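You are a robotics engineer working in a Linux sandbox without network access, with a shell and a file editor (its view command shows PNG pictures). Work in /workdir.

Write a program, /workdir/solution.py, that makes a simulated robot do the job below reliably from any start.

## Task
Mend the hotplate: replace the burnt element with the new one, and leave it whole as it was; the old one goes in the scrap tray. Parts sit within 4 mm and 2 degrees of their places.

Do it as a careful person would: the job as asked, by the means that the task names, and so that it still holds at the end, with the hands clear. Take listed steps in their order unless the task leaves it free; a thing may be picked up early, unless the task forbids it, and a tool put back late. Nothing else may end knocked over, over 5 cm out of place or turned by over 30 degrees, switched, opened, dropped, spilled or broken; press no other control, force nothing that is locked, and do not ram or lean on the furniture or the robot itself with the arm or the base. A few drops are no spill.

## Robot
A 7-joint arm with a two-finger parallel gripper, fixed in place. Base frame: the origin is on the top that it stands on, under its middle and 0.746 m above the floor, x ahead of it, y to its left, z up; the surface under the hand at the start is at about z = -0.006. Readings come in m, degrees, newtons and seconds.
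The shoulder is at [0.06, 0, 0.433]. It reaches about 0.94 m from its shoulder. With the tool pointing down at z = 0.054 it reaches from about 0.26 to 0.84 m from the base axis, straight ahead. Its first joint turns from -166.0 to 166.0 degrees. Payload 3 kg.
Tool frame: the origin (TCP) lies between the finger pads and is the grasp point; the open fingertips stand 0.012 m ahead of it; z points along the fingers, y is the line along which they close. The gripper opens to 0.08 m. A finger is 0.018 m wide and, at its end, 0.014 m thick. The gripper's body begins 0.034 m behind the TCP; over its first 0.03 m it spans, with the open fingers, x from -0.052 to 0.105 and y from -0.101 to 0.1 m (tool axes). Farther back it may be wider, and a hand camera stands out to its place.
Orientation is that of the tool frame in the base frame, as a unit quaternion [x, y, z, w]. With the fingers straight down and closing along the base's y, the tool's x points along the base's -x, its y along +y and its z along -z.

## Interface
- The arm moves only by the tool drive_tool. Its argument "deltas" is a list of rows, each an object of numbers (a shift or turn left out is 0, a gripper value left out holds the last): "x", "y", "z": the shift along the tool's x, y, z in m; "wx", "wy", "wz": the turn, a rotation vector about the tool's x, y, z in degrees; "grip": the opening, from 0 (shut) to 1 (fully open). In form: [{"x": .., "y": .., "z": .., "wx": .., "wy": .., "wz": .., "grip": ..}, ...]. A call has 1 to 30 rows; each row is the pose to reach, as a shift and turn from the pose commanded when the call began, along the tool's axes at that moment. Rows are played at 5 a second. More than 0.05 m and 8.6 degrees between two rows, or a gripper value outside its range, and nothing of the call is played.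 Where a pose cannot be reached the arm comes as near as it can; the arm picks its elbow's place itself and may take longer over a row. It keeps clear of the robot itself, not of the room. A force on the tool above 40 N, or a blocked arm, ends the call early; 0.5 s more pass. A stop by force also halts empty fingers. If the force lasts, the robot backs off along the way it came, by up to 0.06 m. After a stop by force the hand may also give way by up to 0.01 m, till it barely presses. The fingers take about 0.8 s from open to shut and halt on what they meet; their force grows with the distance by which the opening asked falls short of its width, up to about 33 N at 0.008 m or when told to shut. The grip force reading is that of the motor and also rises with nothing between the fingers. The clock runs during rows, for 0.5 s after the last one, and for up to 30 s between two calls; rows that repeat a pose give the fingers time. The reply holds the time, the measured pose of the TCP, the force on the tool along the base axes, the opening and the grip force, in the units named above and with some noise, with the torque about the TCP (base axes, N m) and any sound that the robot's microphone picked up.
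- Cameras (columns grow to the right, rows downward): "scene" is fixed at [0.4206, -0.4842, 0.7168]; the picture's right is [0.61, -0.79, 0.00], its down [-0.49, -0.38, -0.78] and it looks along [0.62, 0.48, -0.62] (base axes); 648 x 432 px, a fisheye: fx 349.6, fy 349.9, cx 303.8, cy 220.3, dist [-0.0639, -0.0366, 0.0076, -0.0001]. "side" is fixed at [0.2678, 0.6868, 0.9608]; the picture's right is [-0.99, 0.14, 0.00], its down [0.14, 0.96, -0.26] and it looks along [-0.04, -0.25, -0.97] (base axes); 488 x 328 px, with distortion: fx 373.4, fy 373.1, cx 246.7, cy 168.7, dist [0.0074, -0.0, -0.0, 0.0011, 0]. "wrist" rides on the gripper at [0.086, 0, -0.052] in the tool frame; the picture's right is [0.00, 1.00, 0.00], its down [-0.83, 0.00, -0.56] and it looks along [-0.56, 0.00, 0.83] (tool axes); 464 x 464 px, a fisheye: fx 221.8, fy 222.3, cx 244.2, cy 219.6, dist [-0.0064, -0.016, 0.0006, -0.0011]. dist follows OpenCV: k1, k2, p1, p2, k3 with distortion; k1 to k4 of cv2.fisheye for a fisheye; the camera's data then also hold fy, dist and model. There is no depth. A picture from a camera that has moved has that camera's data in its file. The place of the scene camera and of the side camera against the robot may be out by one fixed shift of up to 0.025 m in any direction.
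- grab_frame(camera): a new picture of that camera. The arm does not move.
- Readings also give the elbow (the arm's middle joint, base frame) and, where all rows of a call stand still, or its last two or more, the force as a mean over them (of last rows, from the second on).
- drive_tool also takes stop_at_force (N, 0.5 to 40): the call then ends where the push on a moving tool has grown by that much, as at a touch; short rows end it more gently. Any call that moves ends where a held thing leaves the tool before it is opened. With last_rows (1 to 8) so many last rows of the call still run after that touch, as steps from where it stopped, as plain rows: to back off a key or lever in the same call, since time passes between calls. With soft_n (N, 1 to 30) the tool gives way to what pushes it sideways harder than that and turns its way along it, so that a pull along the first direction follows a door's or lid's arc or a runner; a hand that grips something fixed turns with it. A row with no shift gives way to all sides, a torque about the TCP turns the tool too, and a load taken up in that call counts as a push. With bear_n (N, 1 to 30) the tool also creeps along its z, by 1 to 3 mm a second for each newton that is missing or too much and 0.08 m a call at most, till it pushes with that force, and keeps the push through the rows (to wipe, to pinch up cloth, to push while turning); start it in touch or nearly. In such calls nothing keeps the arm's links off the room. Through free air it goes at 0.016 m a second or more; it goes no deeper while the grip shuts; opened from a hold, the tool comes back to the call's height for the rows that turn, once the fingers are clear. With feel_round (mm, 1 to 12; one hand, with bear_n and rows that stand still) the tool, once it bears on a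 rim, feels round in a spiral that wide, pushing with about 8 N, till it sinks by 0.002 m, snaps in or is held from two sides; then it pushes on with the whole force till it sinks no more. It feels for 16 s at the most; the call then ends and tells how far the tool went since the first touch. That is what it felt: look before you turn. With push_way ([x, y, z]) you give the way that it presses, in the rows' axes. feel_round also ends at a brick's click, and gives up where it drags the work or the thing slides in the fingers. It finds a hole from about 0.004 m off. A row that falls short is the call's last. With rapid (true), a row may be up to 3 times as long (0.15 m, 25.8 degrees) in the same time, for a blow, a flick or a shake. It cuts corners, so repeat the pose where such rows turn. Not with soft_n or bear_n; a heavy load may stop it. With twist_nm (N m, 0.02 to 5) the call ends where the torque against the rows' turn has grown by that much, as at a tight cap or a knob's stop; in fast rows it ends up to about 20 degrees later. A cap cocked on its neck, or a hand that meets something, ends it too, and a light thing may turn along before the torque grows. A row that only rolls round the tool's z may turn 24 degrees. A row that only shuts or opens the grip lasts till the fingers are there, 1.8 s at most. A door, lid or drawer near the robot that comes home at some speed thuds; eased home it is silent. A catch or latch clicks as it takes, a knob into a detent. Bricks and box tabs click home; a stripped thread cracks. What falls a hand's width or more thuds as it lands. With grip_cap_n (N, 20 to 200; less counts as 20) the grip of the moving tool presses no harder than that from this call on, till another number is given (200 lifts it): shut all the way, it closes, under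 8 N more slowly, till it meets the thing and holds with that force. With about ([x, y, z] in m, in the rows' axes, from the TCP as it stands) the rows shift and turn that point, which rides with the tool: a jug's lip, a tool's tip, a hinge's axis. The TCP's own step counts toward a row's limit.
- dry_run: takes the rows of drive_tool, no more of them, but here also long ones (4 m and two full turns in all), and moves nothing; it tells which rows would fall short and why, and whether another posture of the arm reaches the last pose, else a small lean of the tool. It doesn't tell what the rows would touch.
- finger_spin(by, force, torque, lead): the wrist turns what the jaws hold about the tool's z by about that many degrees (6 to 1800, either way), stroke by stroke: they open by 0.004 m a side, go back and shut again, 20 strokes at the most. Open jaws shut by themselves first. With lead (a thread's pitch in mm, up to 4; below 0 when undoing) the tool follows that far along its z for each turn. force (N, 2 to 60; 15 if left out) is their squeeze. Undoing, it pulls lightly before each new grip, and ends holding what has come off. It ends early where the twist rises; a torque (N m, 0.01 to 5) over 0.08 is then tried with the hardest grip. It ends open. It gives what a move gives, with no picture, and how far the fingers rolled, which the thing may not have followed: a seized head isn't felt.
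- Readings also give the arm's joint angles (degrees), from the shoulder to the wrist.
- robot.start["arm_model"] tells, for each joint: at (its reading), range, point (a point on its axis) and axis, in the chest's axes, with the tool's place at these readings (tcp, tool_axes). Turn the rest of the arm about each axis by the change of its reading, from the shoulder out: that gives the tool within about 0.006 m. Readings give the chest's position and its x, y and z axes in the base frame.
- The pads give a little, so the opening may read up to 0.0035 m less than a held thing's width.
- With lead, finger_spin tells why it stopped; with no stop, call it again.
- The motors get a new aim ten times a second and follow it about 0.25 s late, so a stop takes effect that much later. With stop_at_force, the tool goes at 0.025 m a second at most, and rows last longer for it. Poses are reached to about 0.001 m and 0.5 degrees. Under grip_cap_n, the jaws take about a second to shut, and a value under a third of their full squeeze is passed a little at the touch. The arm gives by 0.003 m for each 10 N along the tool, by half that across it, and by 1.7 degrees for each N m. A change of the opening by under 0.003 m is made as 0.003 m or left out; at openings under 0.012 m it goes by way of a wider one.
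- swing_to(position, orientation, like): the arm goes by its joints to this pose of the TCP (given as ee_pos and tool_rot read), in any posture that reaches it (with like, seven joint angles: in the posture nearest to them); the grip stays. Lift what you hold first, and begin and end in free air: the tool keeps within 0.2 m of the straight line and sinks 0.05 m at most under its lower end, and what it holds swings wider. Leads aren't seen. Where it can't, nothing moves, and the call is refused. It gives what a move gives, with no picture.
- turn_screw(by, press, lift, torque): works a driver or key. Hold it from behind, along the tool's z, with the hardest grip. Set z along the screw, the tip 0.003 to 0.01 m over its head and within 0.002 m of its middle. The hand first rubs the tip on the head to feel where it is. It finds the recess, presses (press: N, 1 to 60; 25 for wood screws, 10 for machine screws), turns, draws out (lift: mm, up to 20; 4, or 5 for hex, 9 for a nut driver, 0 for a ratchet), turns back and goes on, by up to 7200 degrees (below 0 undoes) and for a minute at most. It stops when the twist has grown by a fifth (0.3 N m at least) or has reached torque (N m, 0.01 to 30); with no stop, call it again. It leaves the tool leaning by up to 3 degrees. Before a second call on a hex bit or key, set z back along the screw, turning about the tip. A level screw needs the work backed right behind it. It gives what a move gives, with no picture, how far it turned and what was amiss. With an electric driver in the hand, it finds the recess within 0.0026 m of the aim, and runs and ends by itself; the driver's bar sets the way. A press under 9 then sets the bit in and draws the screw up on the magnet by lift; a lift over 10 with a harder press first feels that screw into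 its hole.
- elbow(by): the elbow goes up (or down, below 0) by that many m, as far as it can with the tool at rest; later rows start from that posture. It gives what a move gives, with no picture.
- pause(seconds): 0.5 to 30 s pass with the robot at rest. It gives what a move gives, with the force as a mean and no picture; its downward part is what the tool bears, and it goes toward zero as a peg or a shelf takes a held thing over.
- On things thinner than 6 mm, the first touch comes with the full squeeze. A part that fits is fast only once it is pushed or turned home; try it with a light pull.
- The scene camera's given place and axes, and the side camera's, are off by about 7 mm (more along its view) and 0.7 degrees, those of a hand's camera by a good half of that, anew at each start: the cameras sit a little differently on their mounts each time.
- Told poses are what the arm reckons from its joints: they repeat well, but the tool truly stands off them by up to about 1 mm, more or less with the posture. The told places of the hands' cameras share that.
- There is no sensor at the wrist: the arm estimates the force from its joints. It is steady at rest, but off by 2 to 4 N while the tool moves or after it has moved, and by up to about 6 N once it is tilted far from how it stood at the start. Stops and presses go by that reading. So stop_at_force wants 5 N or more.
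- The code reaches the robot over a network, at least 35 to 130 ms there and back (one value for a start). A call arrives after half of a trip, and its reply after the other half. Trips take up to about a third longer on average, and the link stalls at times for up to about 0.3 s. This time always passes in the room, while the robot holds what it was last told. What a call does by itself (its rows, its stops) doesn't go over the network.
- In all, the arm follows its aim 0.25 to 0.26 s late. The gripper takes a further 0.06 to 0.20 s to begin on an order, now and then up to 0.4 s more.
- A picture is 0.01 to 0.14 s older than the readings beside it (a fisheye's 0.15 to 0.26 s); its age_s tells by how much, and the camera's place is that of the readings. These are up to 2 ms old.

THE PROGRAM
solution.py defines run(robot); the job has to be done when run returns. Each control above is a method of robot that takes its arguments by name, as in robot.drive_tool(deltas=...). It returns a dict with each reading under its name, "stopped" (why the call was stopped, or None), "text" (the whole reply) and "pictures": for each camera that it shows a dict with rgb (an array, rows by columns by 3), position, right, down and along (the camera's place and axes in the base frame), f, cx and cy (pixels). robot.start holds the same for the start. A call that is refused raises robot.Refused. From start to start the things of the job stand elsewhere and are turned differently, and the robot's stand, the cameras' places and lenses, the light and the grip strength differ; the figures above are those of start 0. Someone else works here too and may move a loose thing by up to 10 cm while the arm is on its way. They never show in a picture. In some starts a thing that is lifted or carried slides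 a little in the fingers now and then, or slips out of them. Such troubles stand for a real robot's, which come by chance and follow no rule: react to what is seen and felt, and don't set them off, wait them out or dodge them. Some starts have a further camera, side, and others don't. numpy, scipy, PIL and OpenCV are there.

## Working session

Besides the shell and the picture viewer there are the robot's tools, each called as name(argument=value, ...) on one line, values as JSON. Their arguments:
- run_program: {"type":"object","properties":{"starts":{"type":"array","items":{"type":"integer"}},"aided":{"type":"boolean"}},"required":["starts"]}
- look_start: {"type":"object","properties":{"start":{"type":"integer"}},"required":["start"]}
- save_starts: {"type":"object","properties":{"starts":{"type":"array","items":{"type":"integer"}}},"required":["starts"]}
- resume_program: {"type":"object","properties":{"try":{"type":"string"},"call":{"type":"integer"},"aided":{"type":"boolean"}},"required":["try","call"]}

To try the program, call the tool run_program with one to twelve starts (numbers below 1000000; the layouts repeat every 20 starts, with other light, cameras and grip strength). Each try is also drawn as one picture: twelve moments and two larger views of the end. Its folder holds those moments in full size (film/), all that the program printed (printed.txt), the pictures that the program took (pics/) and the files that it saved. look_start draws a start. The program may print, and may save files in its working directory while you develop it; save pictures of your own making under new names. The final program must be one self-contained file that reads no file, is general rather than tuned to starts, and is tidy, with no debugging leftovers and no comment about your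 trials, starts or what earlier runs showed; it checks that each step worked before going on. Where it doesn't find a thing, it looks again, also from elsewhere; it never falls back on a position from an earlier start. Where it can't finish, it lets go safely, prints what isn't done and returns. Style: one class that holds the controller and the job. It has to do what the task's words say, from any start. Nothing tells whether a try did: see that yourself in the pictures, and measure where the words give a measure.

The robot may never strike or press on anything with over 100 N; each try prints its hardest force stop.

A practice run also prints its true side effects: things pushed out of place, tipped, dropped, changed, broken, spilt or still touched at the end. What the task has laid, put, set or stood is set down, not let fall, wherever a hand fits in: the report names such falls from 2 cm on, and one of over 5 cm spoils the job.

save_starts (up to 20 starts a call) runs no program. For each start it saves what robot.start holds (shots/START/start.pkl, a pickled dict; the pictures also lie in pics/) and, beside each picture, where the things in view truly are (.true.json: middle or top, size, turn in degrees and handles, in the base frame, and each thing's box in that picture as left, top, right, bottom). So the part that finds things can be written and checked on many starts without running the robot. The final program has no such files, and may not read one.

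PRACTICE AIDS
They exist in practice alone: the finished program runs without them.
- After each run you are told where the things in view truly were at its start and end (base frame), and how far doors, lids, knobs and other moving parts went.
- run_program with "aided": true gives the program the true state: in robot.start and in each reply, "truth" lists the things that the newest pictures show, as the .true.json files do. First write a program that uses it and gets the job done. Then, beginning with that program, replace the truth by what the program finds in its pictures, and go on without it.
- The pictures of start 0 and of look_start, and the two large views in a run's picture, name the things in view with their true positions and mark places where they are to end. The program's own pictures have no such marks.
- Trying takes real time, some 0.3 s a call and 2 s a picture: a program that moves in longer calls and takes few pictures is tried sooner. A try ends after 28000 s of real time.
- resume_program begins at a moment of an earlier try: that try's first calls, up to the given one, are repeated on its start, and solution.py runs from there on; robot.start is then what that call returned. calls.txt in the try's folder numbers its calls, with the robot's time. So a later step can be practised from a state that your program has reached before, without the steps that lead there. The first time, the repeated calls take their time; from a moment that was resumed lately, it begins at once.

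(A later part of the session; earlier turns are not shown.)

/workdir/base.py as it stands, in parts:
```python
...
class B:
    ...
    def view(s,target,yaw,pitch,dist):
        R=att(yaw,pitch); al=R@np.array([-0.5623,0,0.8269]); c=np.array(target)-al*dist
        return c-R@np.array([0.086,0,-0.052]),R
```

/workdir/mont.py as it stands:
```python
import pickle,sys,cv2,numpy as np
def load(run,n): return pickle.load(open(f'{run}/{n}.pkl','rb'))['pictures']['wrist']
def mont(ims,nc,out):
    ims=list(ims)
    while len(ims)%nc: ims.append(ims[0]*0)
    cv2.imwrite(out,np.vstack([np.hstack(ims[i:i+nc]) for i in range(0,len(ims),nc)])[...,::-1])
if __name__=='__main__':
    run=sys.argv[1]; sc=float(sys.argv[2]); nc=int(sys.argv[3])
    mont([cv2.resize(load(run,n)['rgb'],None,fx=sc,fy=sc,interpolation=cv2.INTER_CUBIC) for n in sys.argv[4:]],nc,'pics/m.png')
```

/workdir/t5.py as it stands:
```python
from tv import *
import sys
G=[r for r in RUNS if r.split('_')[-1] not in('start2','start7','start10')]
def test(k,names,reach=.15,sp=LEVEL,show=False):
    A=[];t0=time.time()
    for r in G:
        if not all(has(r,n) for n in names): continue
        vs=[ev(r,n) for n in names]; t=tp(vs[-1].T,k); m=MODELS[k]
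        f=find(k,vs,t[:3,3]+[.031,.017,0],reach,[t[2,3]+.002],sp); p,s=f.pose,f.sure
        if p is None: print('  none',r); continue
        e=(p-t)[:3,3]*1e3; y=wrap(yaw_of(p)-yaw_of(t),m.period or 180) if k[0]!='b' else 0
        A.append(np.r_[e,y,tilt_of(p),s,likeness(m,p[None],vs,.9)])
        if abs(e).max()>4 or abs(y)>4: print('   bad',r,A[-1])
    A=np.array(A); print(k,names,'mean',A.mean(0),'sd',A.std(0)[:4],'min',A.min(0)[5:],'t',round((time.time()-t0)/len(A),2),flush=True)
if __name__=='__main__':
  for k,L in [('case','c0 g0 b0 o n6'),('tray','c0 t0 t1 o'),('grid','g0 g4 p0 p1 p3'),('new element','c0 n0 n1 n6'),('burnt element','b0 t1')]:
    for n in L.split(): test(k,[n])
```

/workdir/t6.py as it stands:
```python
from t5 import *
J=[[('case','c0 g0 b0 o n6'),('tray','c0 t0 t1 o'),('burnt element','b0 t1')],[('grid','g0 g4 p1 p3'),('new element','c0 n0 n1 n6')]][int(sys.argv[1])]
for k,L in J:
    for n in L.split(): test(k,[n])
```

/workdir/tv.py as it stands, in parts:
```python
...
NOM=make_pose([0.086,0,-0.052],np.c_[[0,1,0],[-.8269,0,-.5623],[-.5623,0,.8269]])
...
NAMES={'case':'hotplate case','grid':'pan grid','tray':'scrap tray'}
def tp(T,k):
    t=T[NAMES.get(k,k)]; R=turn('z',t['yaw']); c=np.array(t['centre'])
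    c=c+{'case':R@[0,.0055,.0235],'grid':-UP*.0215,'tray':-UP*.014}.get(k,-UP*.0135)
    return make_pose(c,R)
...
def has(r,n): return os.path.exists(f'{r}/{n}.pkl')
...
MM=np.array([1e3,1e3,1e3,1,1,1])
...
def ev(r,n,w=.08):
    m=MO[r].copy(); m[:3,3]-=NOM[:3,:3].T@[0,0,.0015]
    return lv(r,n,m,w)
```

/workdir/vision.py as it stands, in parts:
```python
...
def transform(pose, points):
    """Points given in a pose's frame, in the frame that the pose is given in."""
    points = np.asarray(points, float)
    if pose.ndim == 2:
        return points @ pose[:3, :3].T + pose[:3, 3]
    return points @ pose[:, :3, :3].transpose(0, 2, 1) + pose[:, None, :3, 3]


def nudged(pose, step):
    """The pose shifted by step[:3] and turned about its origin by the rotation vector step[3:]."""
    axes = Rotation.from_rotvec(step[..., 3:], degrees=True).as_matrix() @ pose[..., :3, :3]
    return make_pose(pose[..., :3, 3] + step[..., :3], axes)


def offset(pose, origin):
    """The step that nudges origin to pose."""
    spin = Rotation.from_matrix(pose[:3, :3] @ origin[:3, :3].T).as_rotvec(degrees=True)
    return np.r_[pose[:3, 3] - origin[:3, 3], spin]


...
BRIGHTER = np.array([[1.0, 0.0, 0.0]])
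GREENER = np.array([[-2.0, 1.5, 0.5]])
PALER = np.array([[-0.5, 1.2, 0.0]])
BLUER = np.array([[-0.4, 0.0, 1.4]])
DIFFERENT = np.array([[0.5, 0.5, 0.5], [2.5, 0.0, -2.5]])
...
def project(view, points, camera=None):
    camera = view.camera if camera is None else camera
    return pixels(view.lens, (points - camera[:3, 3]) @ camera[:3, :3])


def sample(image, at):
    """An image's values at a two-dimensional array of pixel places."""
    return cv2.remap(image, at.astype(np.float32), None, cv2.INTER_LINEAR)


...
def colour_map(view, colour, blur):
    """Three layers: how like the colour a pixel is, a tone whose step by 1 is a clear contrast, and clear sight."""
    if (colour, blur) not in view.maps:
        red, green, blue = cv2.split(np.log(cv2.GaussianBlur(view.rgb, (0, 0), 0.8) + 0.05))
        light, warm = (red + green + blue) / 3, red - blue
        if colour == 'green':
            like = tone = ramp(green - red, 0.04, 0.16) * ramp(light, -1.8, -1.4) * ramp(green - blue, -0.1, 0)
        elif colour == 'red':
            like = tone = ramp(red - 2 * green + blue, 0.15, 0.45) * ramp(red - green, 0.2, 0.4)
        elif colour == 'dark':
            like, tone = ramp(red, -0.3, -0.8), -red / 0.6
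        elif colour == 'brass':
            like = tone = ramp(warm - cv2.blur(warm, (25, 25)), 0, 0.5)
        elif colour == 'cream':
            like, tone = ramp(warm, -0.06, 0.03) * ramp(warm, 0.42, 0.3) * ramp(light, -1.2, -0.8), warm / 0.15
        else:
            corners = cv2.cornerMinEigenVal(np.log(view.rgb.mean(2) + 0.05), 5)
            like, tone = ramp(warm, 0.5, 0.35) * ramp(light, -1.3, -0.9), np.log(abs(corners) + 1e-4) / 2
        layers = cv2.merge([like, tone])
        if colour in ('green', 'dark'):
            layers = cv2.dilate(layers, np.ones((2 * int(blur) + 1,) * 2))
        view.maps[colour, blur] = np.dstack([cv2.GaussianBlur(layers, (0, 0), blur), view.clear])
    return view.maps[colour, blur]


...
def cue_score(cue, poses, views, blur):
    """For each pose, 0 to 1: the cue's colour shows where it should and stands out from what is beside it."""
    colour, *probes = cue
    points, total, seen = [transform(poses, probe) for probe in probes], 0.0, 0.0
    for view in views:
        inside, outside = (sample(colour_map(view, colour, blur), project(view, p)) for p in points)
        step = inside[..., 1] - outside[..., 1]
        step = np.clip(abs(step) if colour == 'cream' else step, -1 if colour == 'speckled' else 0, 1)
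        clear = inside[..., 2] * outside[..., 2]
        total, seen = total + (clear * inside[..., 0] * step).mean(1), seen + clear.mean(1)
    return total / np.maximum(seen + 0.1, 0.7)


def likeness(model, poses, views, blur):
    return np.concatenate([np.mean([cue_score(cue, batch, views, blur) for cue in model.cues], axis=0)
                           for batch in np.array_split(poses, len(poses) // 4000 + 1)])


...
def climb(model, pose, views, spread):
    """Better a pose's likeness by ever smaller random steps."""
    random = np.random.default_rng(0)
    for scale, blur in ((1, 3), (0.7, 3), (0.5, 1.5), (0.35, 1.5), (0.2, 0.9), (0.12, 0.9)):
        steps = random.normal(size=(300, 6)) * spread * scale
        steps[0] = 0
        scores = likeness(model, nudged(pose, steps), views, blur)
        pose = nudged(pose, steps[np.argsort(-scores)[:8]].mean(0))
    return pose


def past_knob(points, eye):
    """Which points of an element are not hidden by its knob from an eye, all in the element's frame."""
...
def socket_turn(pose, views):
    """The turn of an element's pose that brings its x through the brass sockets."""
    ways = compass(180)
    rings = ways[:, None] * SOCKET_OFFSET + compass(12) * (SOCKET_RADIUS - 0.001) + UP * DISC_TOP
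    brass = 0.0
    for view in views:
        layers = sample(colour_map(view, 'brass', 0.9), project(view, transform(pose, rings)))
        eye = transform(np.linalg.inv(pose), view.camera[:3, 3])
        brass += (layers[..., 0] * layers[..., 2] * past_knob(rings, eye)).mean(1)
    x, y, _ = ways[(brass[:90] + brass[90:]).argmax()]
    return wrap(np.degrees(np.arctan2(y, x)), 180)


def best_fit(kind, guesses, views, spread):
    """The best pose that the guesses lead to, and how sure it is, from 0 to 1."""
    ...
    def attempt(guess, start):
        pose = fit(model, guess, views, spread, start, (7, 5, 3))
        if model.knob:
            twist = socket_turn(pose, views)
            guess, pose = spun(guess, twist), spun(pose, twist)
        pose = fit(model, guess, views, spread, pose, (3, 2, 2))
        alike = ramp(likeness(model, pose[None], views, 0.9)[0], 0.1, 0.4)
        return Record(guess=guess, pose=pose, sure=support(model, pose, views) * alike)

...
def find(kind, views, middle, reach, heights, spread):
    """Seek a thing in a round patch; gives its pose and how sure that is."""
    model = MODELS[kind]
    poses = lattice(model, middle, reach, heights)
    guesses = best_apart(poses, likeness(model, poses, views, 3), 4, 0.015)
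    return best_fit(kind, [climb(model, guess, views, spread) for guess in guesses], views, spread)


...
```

View /workdir/pics/m.png

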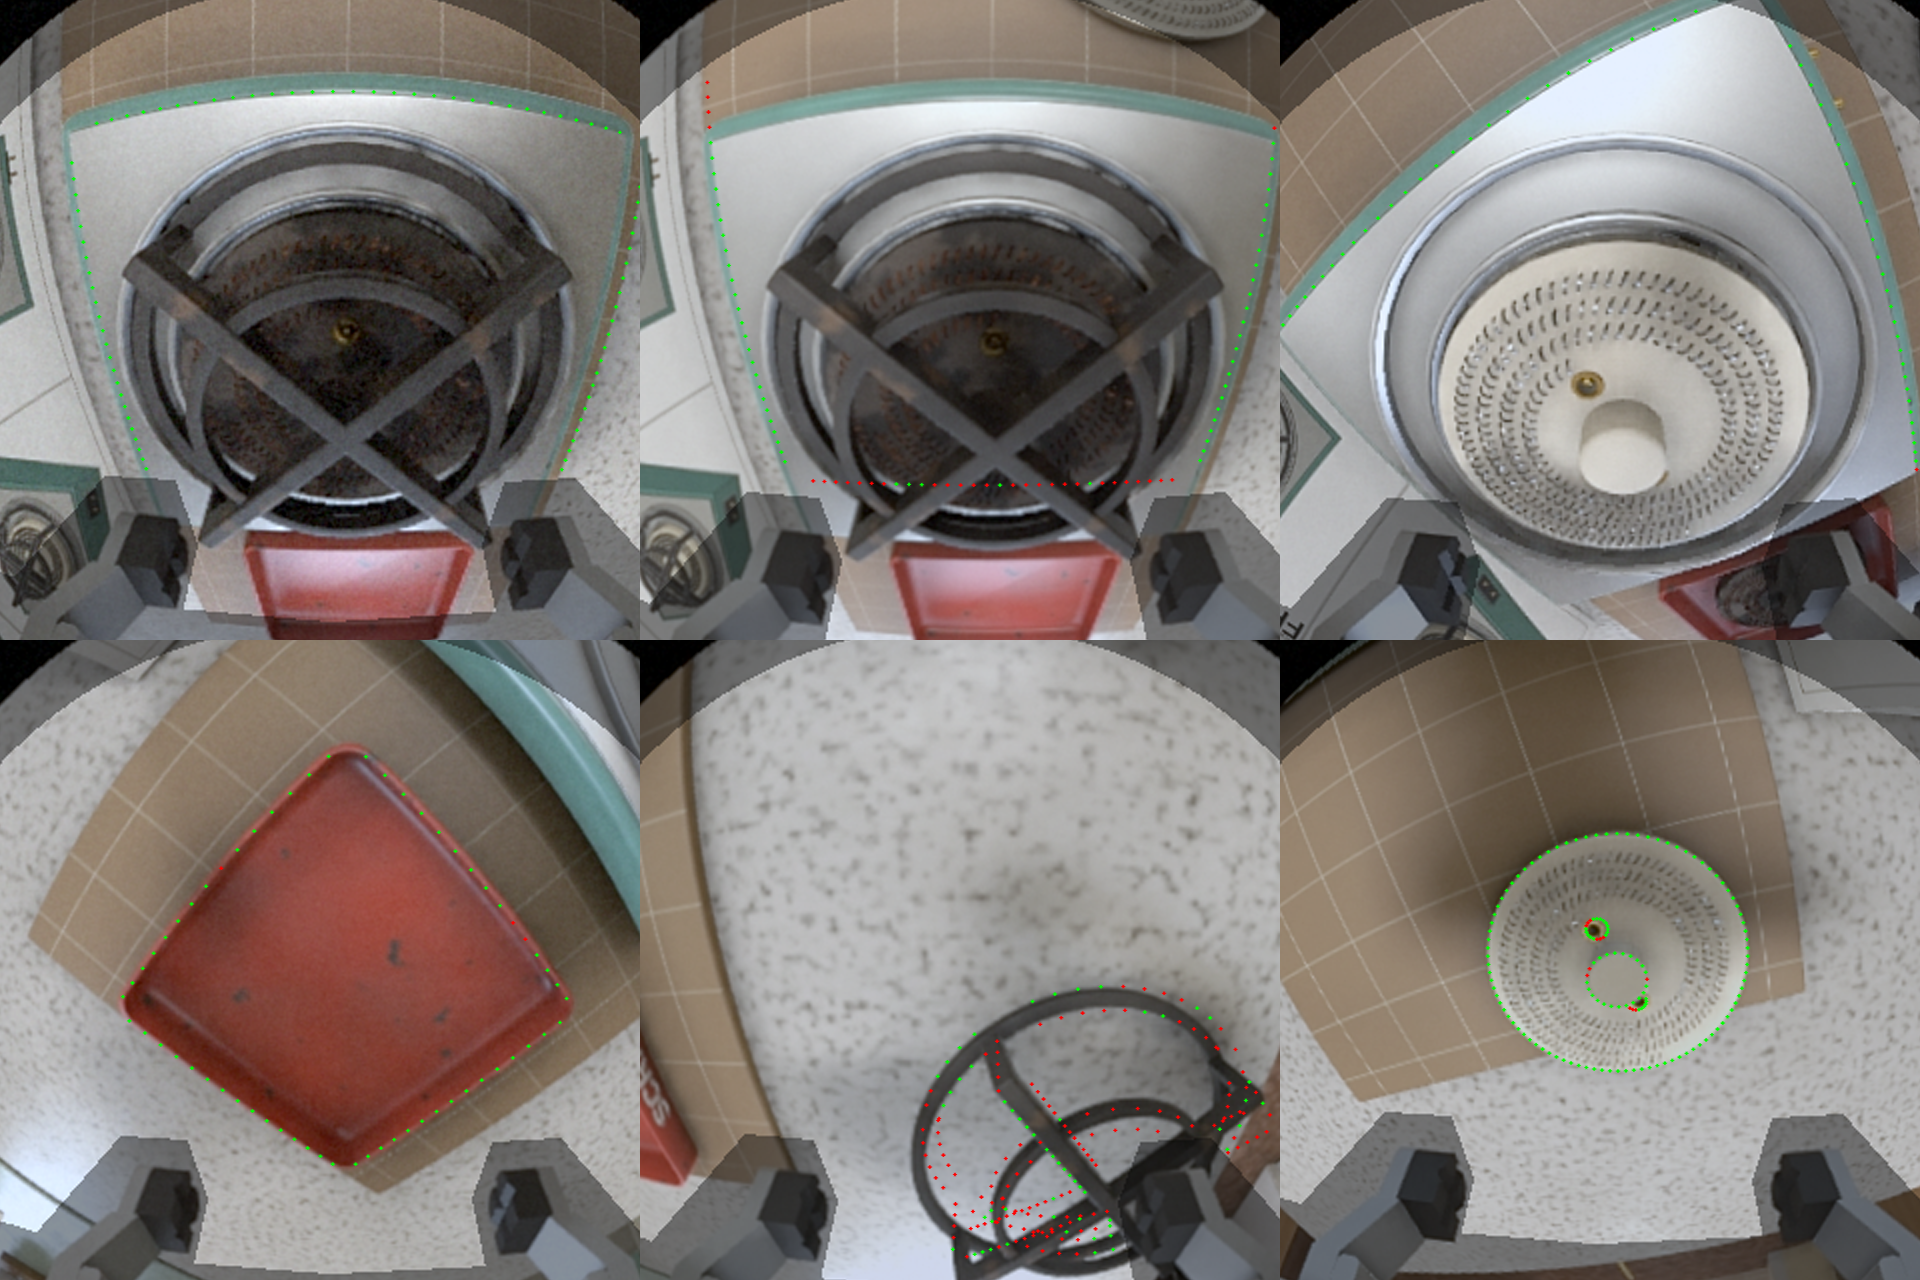

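```bash
cd /workdir && python - <<'E'
s=open('/workdir/vision.py').read()
s=s.replace("GREENER = np.array([[-2.0, 1.5, 0.5]])","GREENER = np.array([[-1.5, 3.0, -1.5]])").replace("PALER = np.array([[-0.5, 1.2, 0.0]])\n","").replace("PALER","GREENER / 2")
s=s.replace("""        inside, outside = (sample(colour_map(view, colour, blur), project(view, p)) for p in points)
""","""        scale = view.lens['f'] / (abs(view.camera[2, 3] - poses[0, 2, 3]) + 0.03)
        layers = colour_map(view, colour, max(1, round(blur * scale)))
        inside, outside = (sample(layers, project(view, p)) for p in points)
""")
s=s.replace("(2 * int(blur) + 1,)","(2 * blur - 1,)").replace("'brass', 0.9","'brass', 1").replace("views, 0.9)","views, 0)").replace("likeness(model, poses, views, 3)","likeness(model, poses, views, 0.004)")
s=s.replace("""    for scale, blur in ((1, 3), (0.7, 3), (0.5, 1.5), (0.35, 1.5), (0.2, 0.9), (0.12, 0.9)):""","""    for scale in (1, 0.7, 0.5, 0.35, 0.2, 0.12):""").replace("nudged(pose, steps), views, blur)","nudged(pose, steps), views, 0.003 * scale)")
open('/workdir/vision.py','w').write(s)
E
sed -i 's/vs,.9)/vs,0)/; s/def test(k,names,reach=.15,sp=LEVEL,show=False):/FLAT=LEVEL*[1,1,.15,1,1,1]\ndef test(k,names,reach=.15,sp=FLAT,show=False):/; s/t\[2,3\]+.002/t[2,3]+.0005/' t5.py
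export OMP_NUM_THREADS=1; python t6.py 0 > o0.txt & python t6.py 1 > o1.txt; wait; cat o0.txt o1.txt
cat > t7.py <<'E'
from t5 import *
HELD=np.array([.002,.002,.004,2,2,3])
for k,N,w in [('new element','n2 n3 n4 n5',.025),('grid','g1 g2 g3 p2',.029),('burnt element','b1 b2 b3',.025)]:
  for n in N.split():
    A=[]
    for r in G:
        if not has(r,n): continue
        v=ev(r,n,w); t=tp(v.T,k); f=best_fit(k,[nudged(t,np.array([.001,-.001,dz,1,0,2])) for dz in (.002,.006,-.002)],[v],HELD)
        e=offset(f.pose,t)*MM; a=np.r_[e,f.sure]
        if n in 'n4 n5 p2 b1 g1':
            c=best_fit('case',[tp(v.T,'case')],[v],FLAT); a=np.r_[e-offset(c.pose,tp(v.T,'case'))*MM,f.sure,c.sure]
        R=(v.told@np.linalg.inv(NOM))[:3,:3]; a[:3]=a[:3]@R; a[3:6]=a[3:6]@R
        A.append(a)
        if abs(a[:3]).max()>2.2 or abs(a[3:6]).max()>2.2: print('   ',r,a,v.T[NAMES.get(k,k)]['tilt'])
    A=np.array(A); print(k,n,A.mean(0),'sd',A.std(0)[:6],'min',A.min(0)[6:],flush=True)
E
python t7.py
```

```text
case ['c0'] mean [-0.04  0.28  0.76 -0.2   0.03  0.94  0.54] sd [0.87 0.81 0.51 0.36] min [0.82 0.4 ] t 0.2
   bad runs/010_start30 [-36.97   7.07   0.39   0.38   0.02   0.53   0.36]
case ['g0'] mean [-1.92  0.84  0.12 -0.04  0.02  0.94  0.51] sd [8.28 1.6  0.71 0.42] min [0.53 0.36] t 0.21
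case ['b0'] mean [-0.06  0.61  0.15 -0.09  0.02  0.95  0.49] sd [0.92 0.69 0.58 0.35] min [0.83 0.36] t 0.2
case ['o'] mean [-0.01  0.26  0.31 -0.13  0.03  0.84  0.55] sd [0.94 0.48 0.63 0.34] min [0.72 0.45] t 0.21
case ['n6'] mean [ 0.06  0.32  0.37 -0.13  0.03  0.93  0.46] sd [0.8  0.75 0.64 0.37] min [0.73 0.35] t 0.26
   bad runs/010_start39 [ 4.08  0.42  0.21 -0.44  0.04  0.96  0.77]
tray ['c0'] mean [ 1.35  1.01  0.47 -0.26  0.02  0.9   0.8 ] sd [1.68 1.57 0.32 0.44] min [0.57 0.56] t 0.16
tray ['t0'] mean [-0.03  0.45  0.26 -0.2   0.03  0.93  0.88] sd [0.91 0.68 0.77 0.35] min [0.73 0.77] t 0.17
tray ['t1'] mean [ 0.17  0.6   0.25 -0.17  0.03  0.94  0.89] sd [0.9  0.68 0.75 0.34] min [0.8  0.83] t 0.17
tray ['o'] mean [ 0.9   0.89  0.51 -0.33  0.02  0.89  0.7 ] sd [1.81 1.4  0.37 0.4 ] min [0.76 0.57] t 0.17
   bad runs/004_start13 [ 1.52 -4.15  1.49  0.    0.02  0.56  0.8 ]
burnt element ['b0'] mean [-0.94 -1.22  1.54  0.    0.03  0.74  0.75] sd [1.58 1.37 0.78 0.  ] min [0.56 0.67] t 0.26
burnt element ['t1'] mean [0.04 0.74 0.48 0.   0.03 0.68 0.66] sd [1.02 0.75 0.62 0.  ] min [0.53 0.57] t 0.25
   bad runs/004_start13 [-1.33  0.76 -0.46 13.5   0.01  0.28  0.54]
   bad runs/010_start14 [  1.06   1.78   0.95 -16.3    0.03   0.37   0.56]
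   bad runs/010_start27 [-0.83  1.94  0.69 14.62  0.02  0.31  0.53]
grid ['g0'] mean [0.65 1.04 0.39 0.57 0.02 0.43 0.5 ] sd [0.91 0.62 0.66 5.88] min [0.28 0.48] t 0.32
   bad runs/004_start15 [-4.09 13.48  0.96 28.63  0.02  0.27  0.41]
grid ['g4'] mean [0.19 1.6  0.29 1.6  0.04 0.75 0.65] sd [1.24 2.97 0.7  6.56] min [0.27 0.41] t 0.31
grid ['p1'] mean [ 0.62  0.76  0.23 -0.05  0.04  0.73  0.67] sd [0.73 0.78 0.75 0.23] min [0.72 0.64] t 0.34
grid ['p3'] mean [ 0.72  1.02  0.4  -0.07  0.03  0.63  0.64] sd [0.76 0.59 0.53 0.25] min [0.54 0.56] t 0.31
   bad runs/004_start0 [-0.85  3.73  0.42  4.31  0.01  0.33  0.22]
   bad runs/004_start1 [125.58 118.78   0.7   71.58   0.02   0.12   0.23]
   bad runs/004_start15 [193.85   7.3    0.76 -30.2    0.02   0.2    0.29]
   bad runs/004_start3 [ -0.3    2.99   0.16 -83.94   0.04   0.31   0.23]
   bad runs/004_start9 [-0.93 -4.21  0.76 -2.1   0.02  0.87  0.37]
   bad runs/010_start24 [158.35 -49.11   0.49 -24.47   0.04   0.23   0.29]
   bad runs/010_start25 [139.99  43.34   0.19 -50.55   0.02   0.12   0.21]
   bad runs/010_start26 [174.04 -34.3    0.66  57.23   0.03   0.28   0.33]
   bad runs/010_start28 [-2.1   2.78  0.21 -5.79  0.05  0.7   0.35]
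   bad runs/010_start30 [3.39 2.38 0.45 4.45 0.05 0.95 0.4 ]
   bad runs/010_start31 [ 71.26  63.98   0.43 -43.06   0.02   0.15   0.3 ]
   bad runs/010_start36 [149.78 -20.13   0.43  36.52   0.02   0.25   0.3 ]
   bad runs/010_start37 [ 78.21 -62.81   0.88  73.38   0.04   0.17   0.29]
   bad runs/010_start39 [ 0.45  2.44  0.76 -4.5   0.03  0.9   0.43]
new element ['c0'] mean [57.36  4.44  0.48  0.34  0.03  0.51  0.34] sd [72.34 38.24  0.33 38.52] min [0.12 0.21] t 0.29
   bad runs/004_start9 [ 0.43 -0.35  0.45 -4.3   0.01  0.91  0.7 ]
new element ['n0'] mean [ 0.61  0.42  0.05 -0.31  0.03  0.94  0.72] sd [0.59 0.83 0.62 1.54] min [0.83 0.61] t 0.34
new element ['n1'] mean [ 0.63  0.46 -0.14  0.28  0.03  0.92  0.78] sd [0.64 0.84 0.77 0.58] min [0.82 0.69] t 0.36
   bad runs/010_start37 [-0.19  0.38  0.39  4.8   0.01  0.53  0.43]
new element ['n6'] mean [0.21 0.41 0.05 0.21 0.03 0.86 0.6 ] sd [0.82 0.7  0.61 1.25] min [0.53 0.43] t 0.36
    runs/010_start28 [-0.4   0.48  1.64 -0.65 -0.58 77.18  0.75] 0
    runs/010_start30 [-1.11  0.38 -0.6  -0.7  -0.63 84.85  0.71] 0
    runs/010_start39 [  -1.99    1.02   -0.33    0.38    0.11 -108.77    0.75] 0
new element n2 [-1.27  0.38  0.19 -0.08 -0.22  2.53  0.88] sd [ 0.53  0.57  0.67  0.31  0.23 37.18] min [0.71]
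    runs/010_start22 [-1.28 -0.25  0.13 -0.25 -0.11 -2.56  0.83] 0
    runs/010_start28 [-0.15  0.21  1.78 -0.65 -0.44 88.63  0.61] 0
    runs/010_start30 [-1.55  0.69  0.73 -0.88 -1.09 83.12  0.62] 0
new element n3 [-1.31  0.29  0.27 -0.19 -0.16  9.48  0.83] sd [ 0.47  0.61  0.64  0.32  0.47 27.92] min [0.61]
    runs/010_start28 [ -0.08  -1.76   1.52   0.55   0.39 -78.     0.62   0.72] 0
    runs/010_start30 [ -0.22  -0.26  -0.37   0.49   0.04 -90.84   0.68   0.47] 1
new element n4 [ -0.43  -0.36   0.2   -0.01  -0.26 -10.97   0.86   0.88] sd [ 0.46  0.77  0.59  0.34  0.41 27.87] min [0.62 0.47]
    runs/010_start28 [   0.49   -3.01   -0.15    2.31    2.   -134.89    0.7     0.55] 0
    runs/010_start30 [-0.11 -1.38 -1.29  1.06 -1.01 40.02  0.68  0.29] 0
new element n5 [-0.19 -0.41  0.04  0.17 -0.09 -6.41  0.88  0.73] sd [ 0.41  1.05  0.73  0.66  0.85 34.6 ] min [0.68 0.16]
    runs/004_start13 [ 3.76 -1.87 -2.34 -0.35 -1.17 -4.12  0.31  0.36] 0
    runs/004_start3 [ 2.06  0.21 -0.49 -1.24 -0.72 -3.71  0.43  0.63] 0
    runs/010_start24 [ 1.9  -0.57 -2.83  0.18 -2.83 -2.22  0.35  0.36] 0
    runs/010_start27 [ 2.85 -1.99 -3.51  0.36 -0.35  0.61  0.35  0.64] 0
    runs/010_start28 [ 2.62 -1.94 -2.91 -0.33 -2.36 -2.06  0.39  0.64] 0
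    runs/010_start31 [ 2.75 -1.88 -2.03 -0.7  -1.99 -2.46  0.37  0.51] 0
    runs/010_start39 [ 0.32 -3.44  0.62  0.98 -0.77  0.15  0.31  0.26] 0
grid g1 [ 0.4  -0.34 -1.52 -0.05 -0.71 -0.81  0.43  0.49] sd [1.62 1.28 0.9  0.47 0.79 1.37] min [0.31 0.26]
grid g2 [-1.31  0.41 -0.48 -0.02 -0.08  0.12  0.56] sd [0.34 0.53 0.6  0.17 0.13 0.25] min [0.49]
    runs/010_start26 [-2.24  1.15 -0.37  0.25 -0.19 -0.11  0.66] 0
grid g3 [-1.29  0.25 -0.33  0.02 -0.08  0.04  0.69] sd [0.46 0.55 0.63 0.31 0.14 0.24] min [0.65]
grid p2 [-0.65 -0.01 -0.52  0.05 -0.07  0.01  0.58  0.48] sd [0.37 0.65 0.42 0.19 0.2  0.39] min [0.51 0.27]
    runs/004_start1 [-0.55  0.75 -1.12  0.1   2.17  2.25  0.73  0.16] 0
    runs/004_start13 [ 2.85 -0.98  0.42 -0.67  3.17  3.96  0.63  0.97] 0
    runs/004_start14 [ 2.6  -0.79  0.45 -1.26  0.9  51.61  0.62  0.15] 0
    runs/004_start15 [-1.09  0.24  0.56  0.16  1.41  3.67  0.7   0.24] 0
    runs/004_start3 [-0.57  0.74 -0.09  0.26  1.93  3.45  0.77  0.14] 0
    runs/004_start9 [-0.09  1.04 -0.74  0.42  1.95  3.75  0.75  0.27] 0
    runs/010_start22 [-0.23  0.27 -0.14 -0.13  2.49 -1.78  0.78  1.  ] 0
    runs/010_start24 [-0.3   1.13  0.95  0.05  1.21  3.96  0.69  0.09] 0
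    runs/010_start25 [-0.7   0.31  0.61 -0.07  0.81  2.87  0.77  0.16] 0
    runs/010_start26 [-0.99  0.5   0.14  0.2   0.94  3.78  0.79  0.16] 0
    runs/010_start27 [ 0.96 -1.75 -0.91 -1.95  1.65  4.63  0.7   0.98] 0
    runs/010_start28 [5.19 0.03 0.12 0.01 2.47 9.65 0.68 1.  ] 0
    runs/010_start30 [ 0.4  -0.09  0.86 -1.04 -0.2   2.99  0.64  0.16] 0
    runs/010_start31 [-0.62 -0.3   0.55 -0.03  1.09  3.49  0.74  0.15] 0
    runs/010_start36 [-0.65  0.49  0.21  0.12  1.62  3.92  0.75  0.1 ] 0
    runs/010_start39 [ 1.42  1.42  0.36  0.27 -3.53 -3.49  0.64  0.06] 0
burnt element b1 [ 0.38  0.24  0.17 -0.18  1.32  5.53  0.72  0.33] sd [ 1.62  0.79  0.56  0.62  1.4  11.49] min [0.62 0.06]
    runs/004_start13 [-2.01 -0.56  1.96 -0.02  0.23  2.67  0.8 ] 0
    runs/004_start14 [-0.71 -0.21  0.99  0.21  1.   70.57  0.65] 0
    runs/004_start3 [-1.66  0.44 -0.69 -0.1   1.39  4.43  0.81] 0
    runs/010_start24 [-2.45  0.35 -0.2  -0.19  0.58  4.59  0.73] 0
    runs/010_start25 [-0.68  0.57 -0.65  1.01  0.66  2.52  0.82] 0
    runs/010_start26 [-2.26  0.52  0.29  0.09  1.07  4.09  0.79] 0
    runs/010_start27 [-2.11 -0.36 -0.12  0.1   0.69  2.99  0.79] 0
    runs/010_start36 [-1.62  0.64  0.69 -0.15  1.43  3.91  0.84] 0
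    runs/010_start39 [-1.55  0.61  0.41  0.29  1.03  2.32  0.77] 0
burnt element b2 [-1.56  0.3  -0.07  0.13  0.67  5.58  0.78] sd [ 0.52  0.39  0.97  0.48  0.45 15.88] min [0.65]
    runs/004_start1 [-1.05  0.22 -0.67 -0.08  0.65  4.78  0.78] 0
    runs/004_start13 [-1.8  -0.27  1.81 -0.14  0.45  3.04  0.73] 0
    runs/004_start14 [ -2.18  -0.43   0.8    0.06  -0.9  -69.61   0.54] 0
    runs/004_start3 [-2.02  0.44 -0.26  0.13  1.32  3.79  0.8 ] 0
    runs/004_start9 [-1.26  1.31 -1.75 -0.13  0.81  2.51  0.76] 0
    runs/010_start24 [-1.58  0.49  0.23  0.01  0.71  3.49  0.76] 0
    runs/010_start25 [-0.88  0.33 -0.02  0.11  0.52  2.9   0.82] 0
    runs/010_start26 [-1.79  1.05  0.05  0.49  1.66  3.61  0.77] 0
    runs/010_start27 [-1.08 -0.94 -1.99  2.05 -0.1  -4.97  0.81] 0
    runs/010_start31 [-1.97  0.38 -0.66  0.02  1.26  2.92  0.79] 0
    runs/010_start36 [-1.57  1.17  0.22  0.11  1.27  4.73  0.69] 0
burnt element b3 [-1.49  0.35 -0.28  0.2   0.58 -2.46  0.77] sd [ 0.41  0.58  0.93  0.7   0.64 16.49] min [0.54]
```

```bash
cd /workdir && cat > t8.py <<'E'
from t5 import *
from mont import mont
r_=np.arange(.02,.064,.0002); a=np.radians(np.arange(0,360,.25))
P=np.stack([r_[:,None]*np.cos(a),r_[:,None]*np.sin(a),np.full((len(r_),len(a)),.0125)],-1)
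out=[]
for k,N in (('new element',['n1']),('new element',['n0']),('burnt element',['b0'])):
  S=0;W=0
  for r in G:
    for n in N:
        if not has(r,n): continue
        v=ev(r,n); t=tp(v.T,k); p=fit(MODELS[k],t,[v],FLAT,t,(4,3,2,2))
        w=past_knob(P,transform(np.linalg.inv(p),v.camera[:3,3]))[...,None]*1.
        im=sample(v.rgb,project(v,transform(p,P))); S=S+im/np.median(im)*w; W=W+w
  out.append(np.clip((S/W-.5)*300,0,255).astype(np.uint8)); out[-1][::50,::6]=255,0,0; out[-1][::4,::360]=255,0,0
mont(out,1,'pics/m.png')
E
python t8.py
```

```text
(no output)
```

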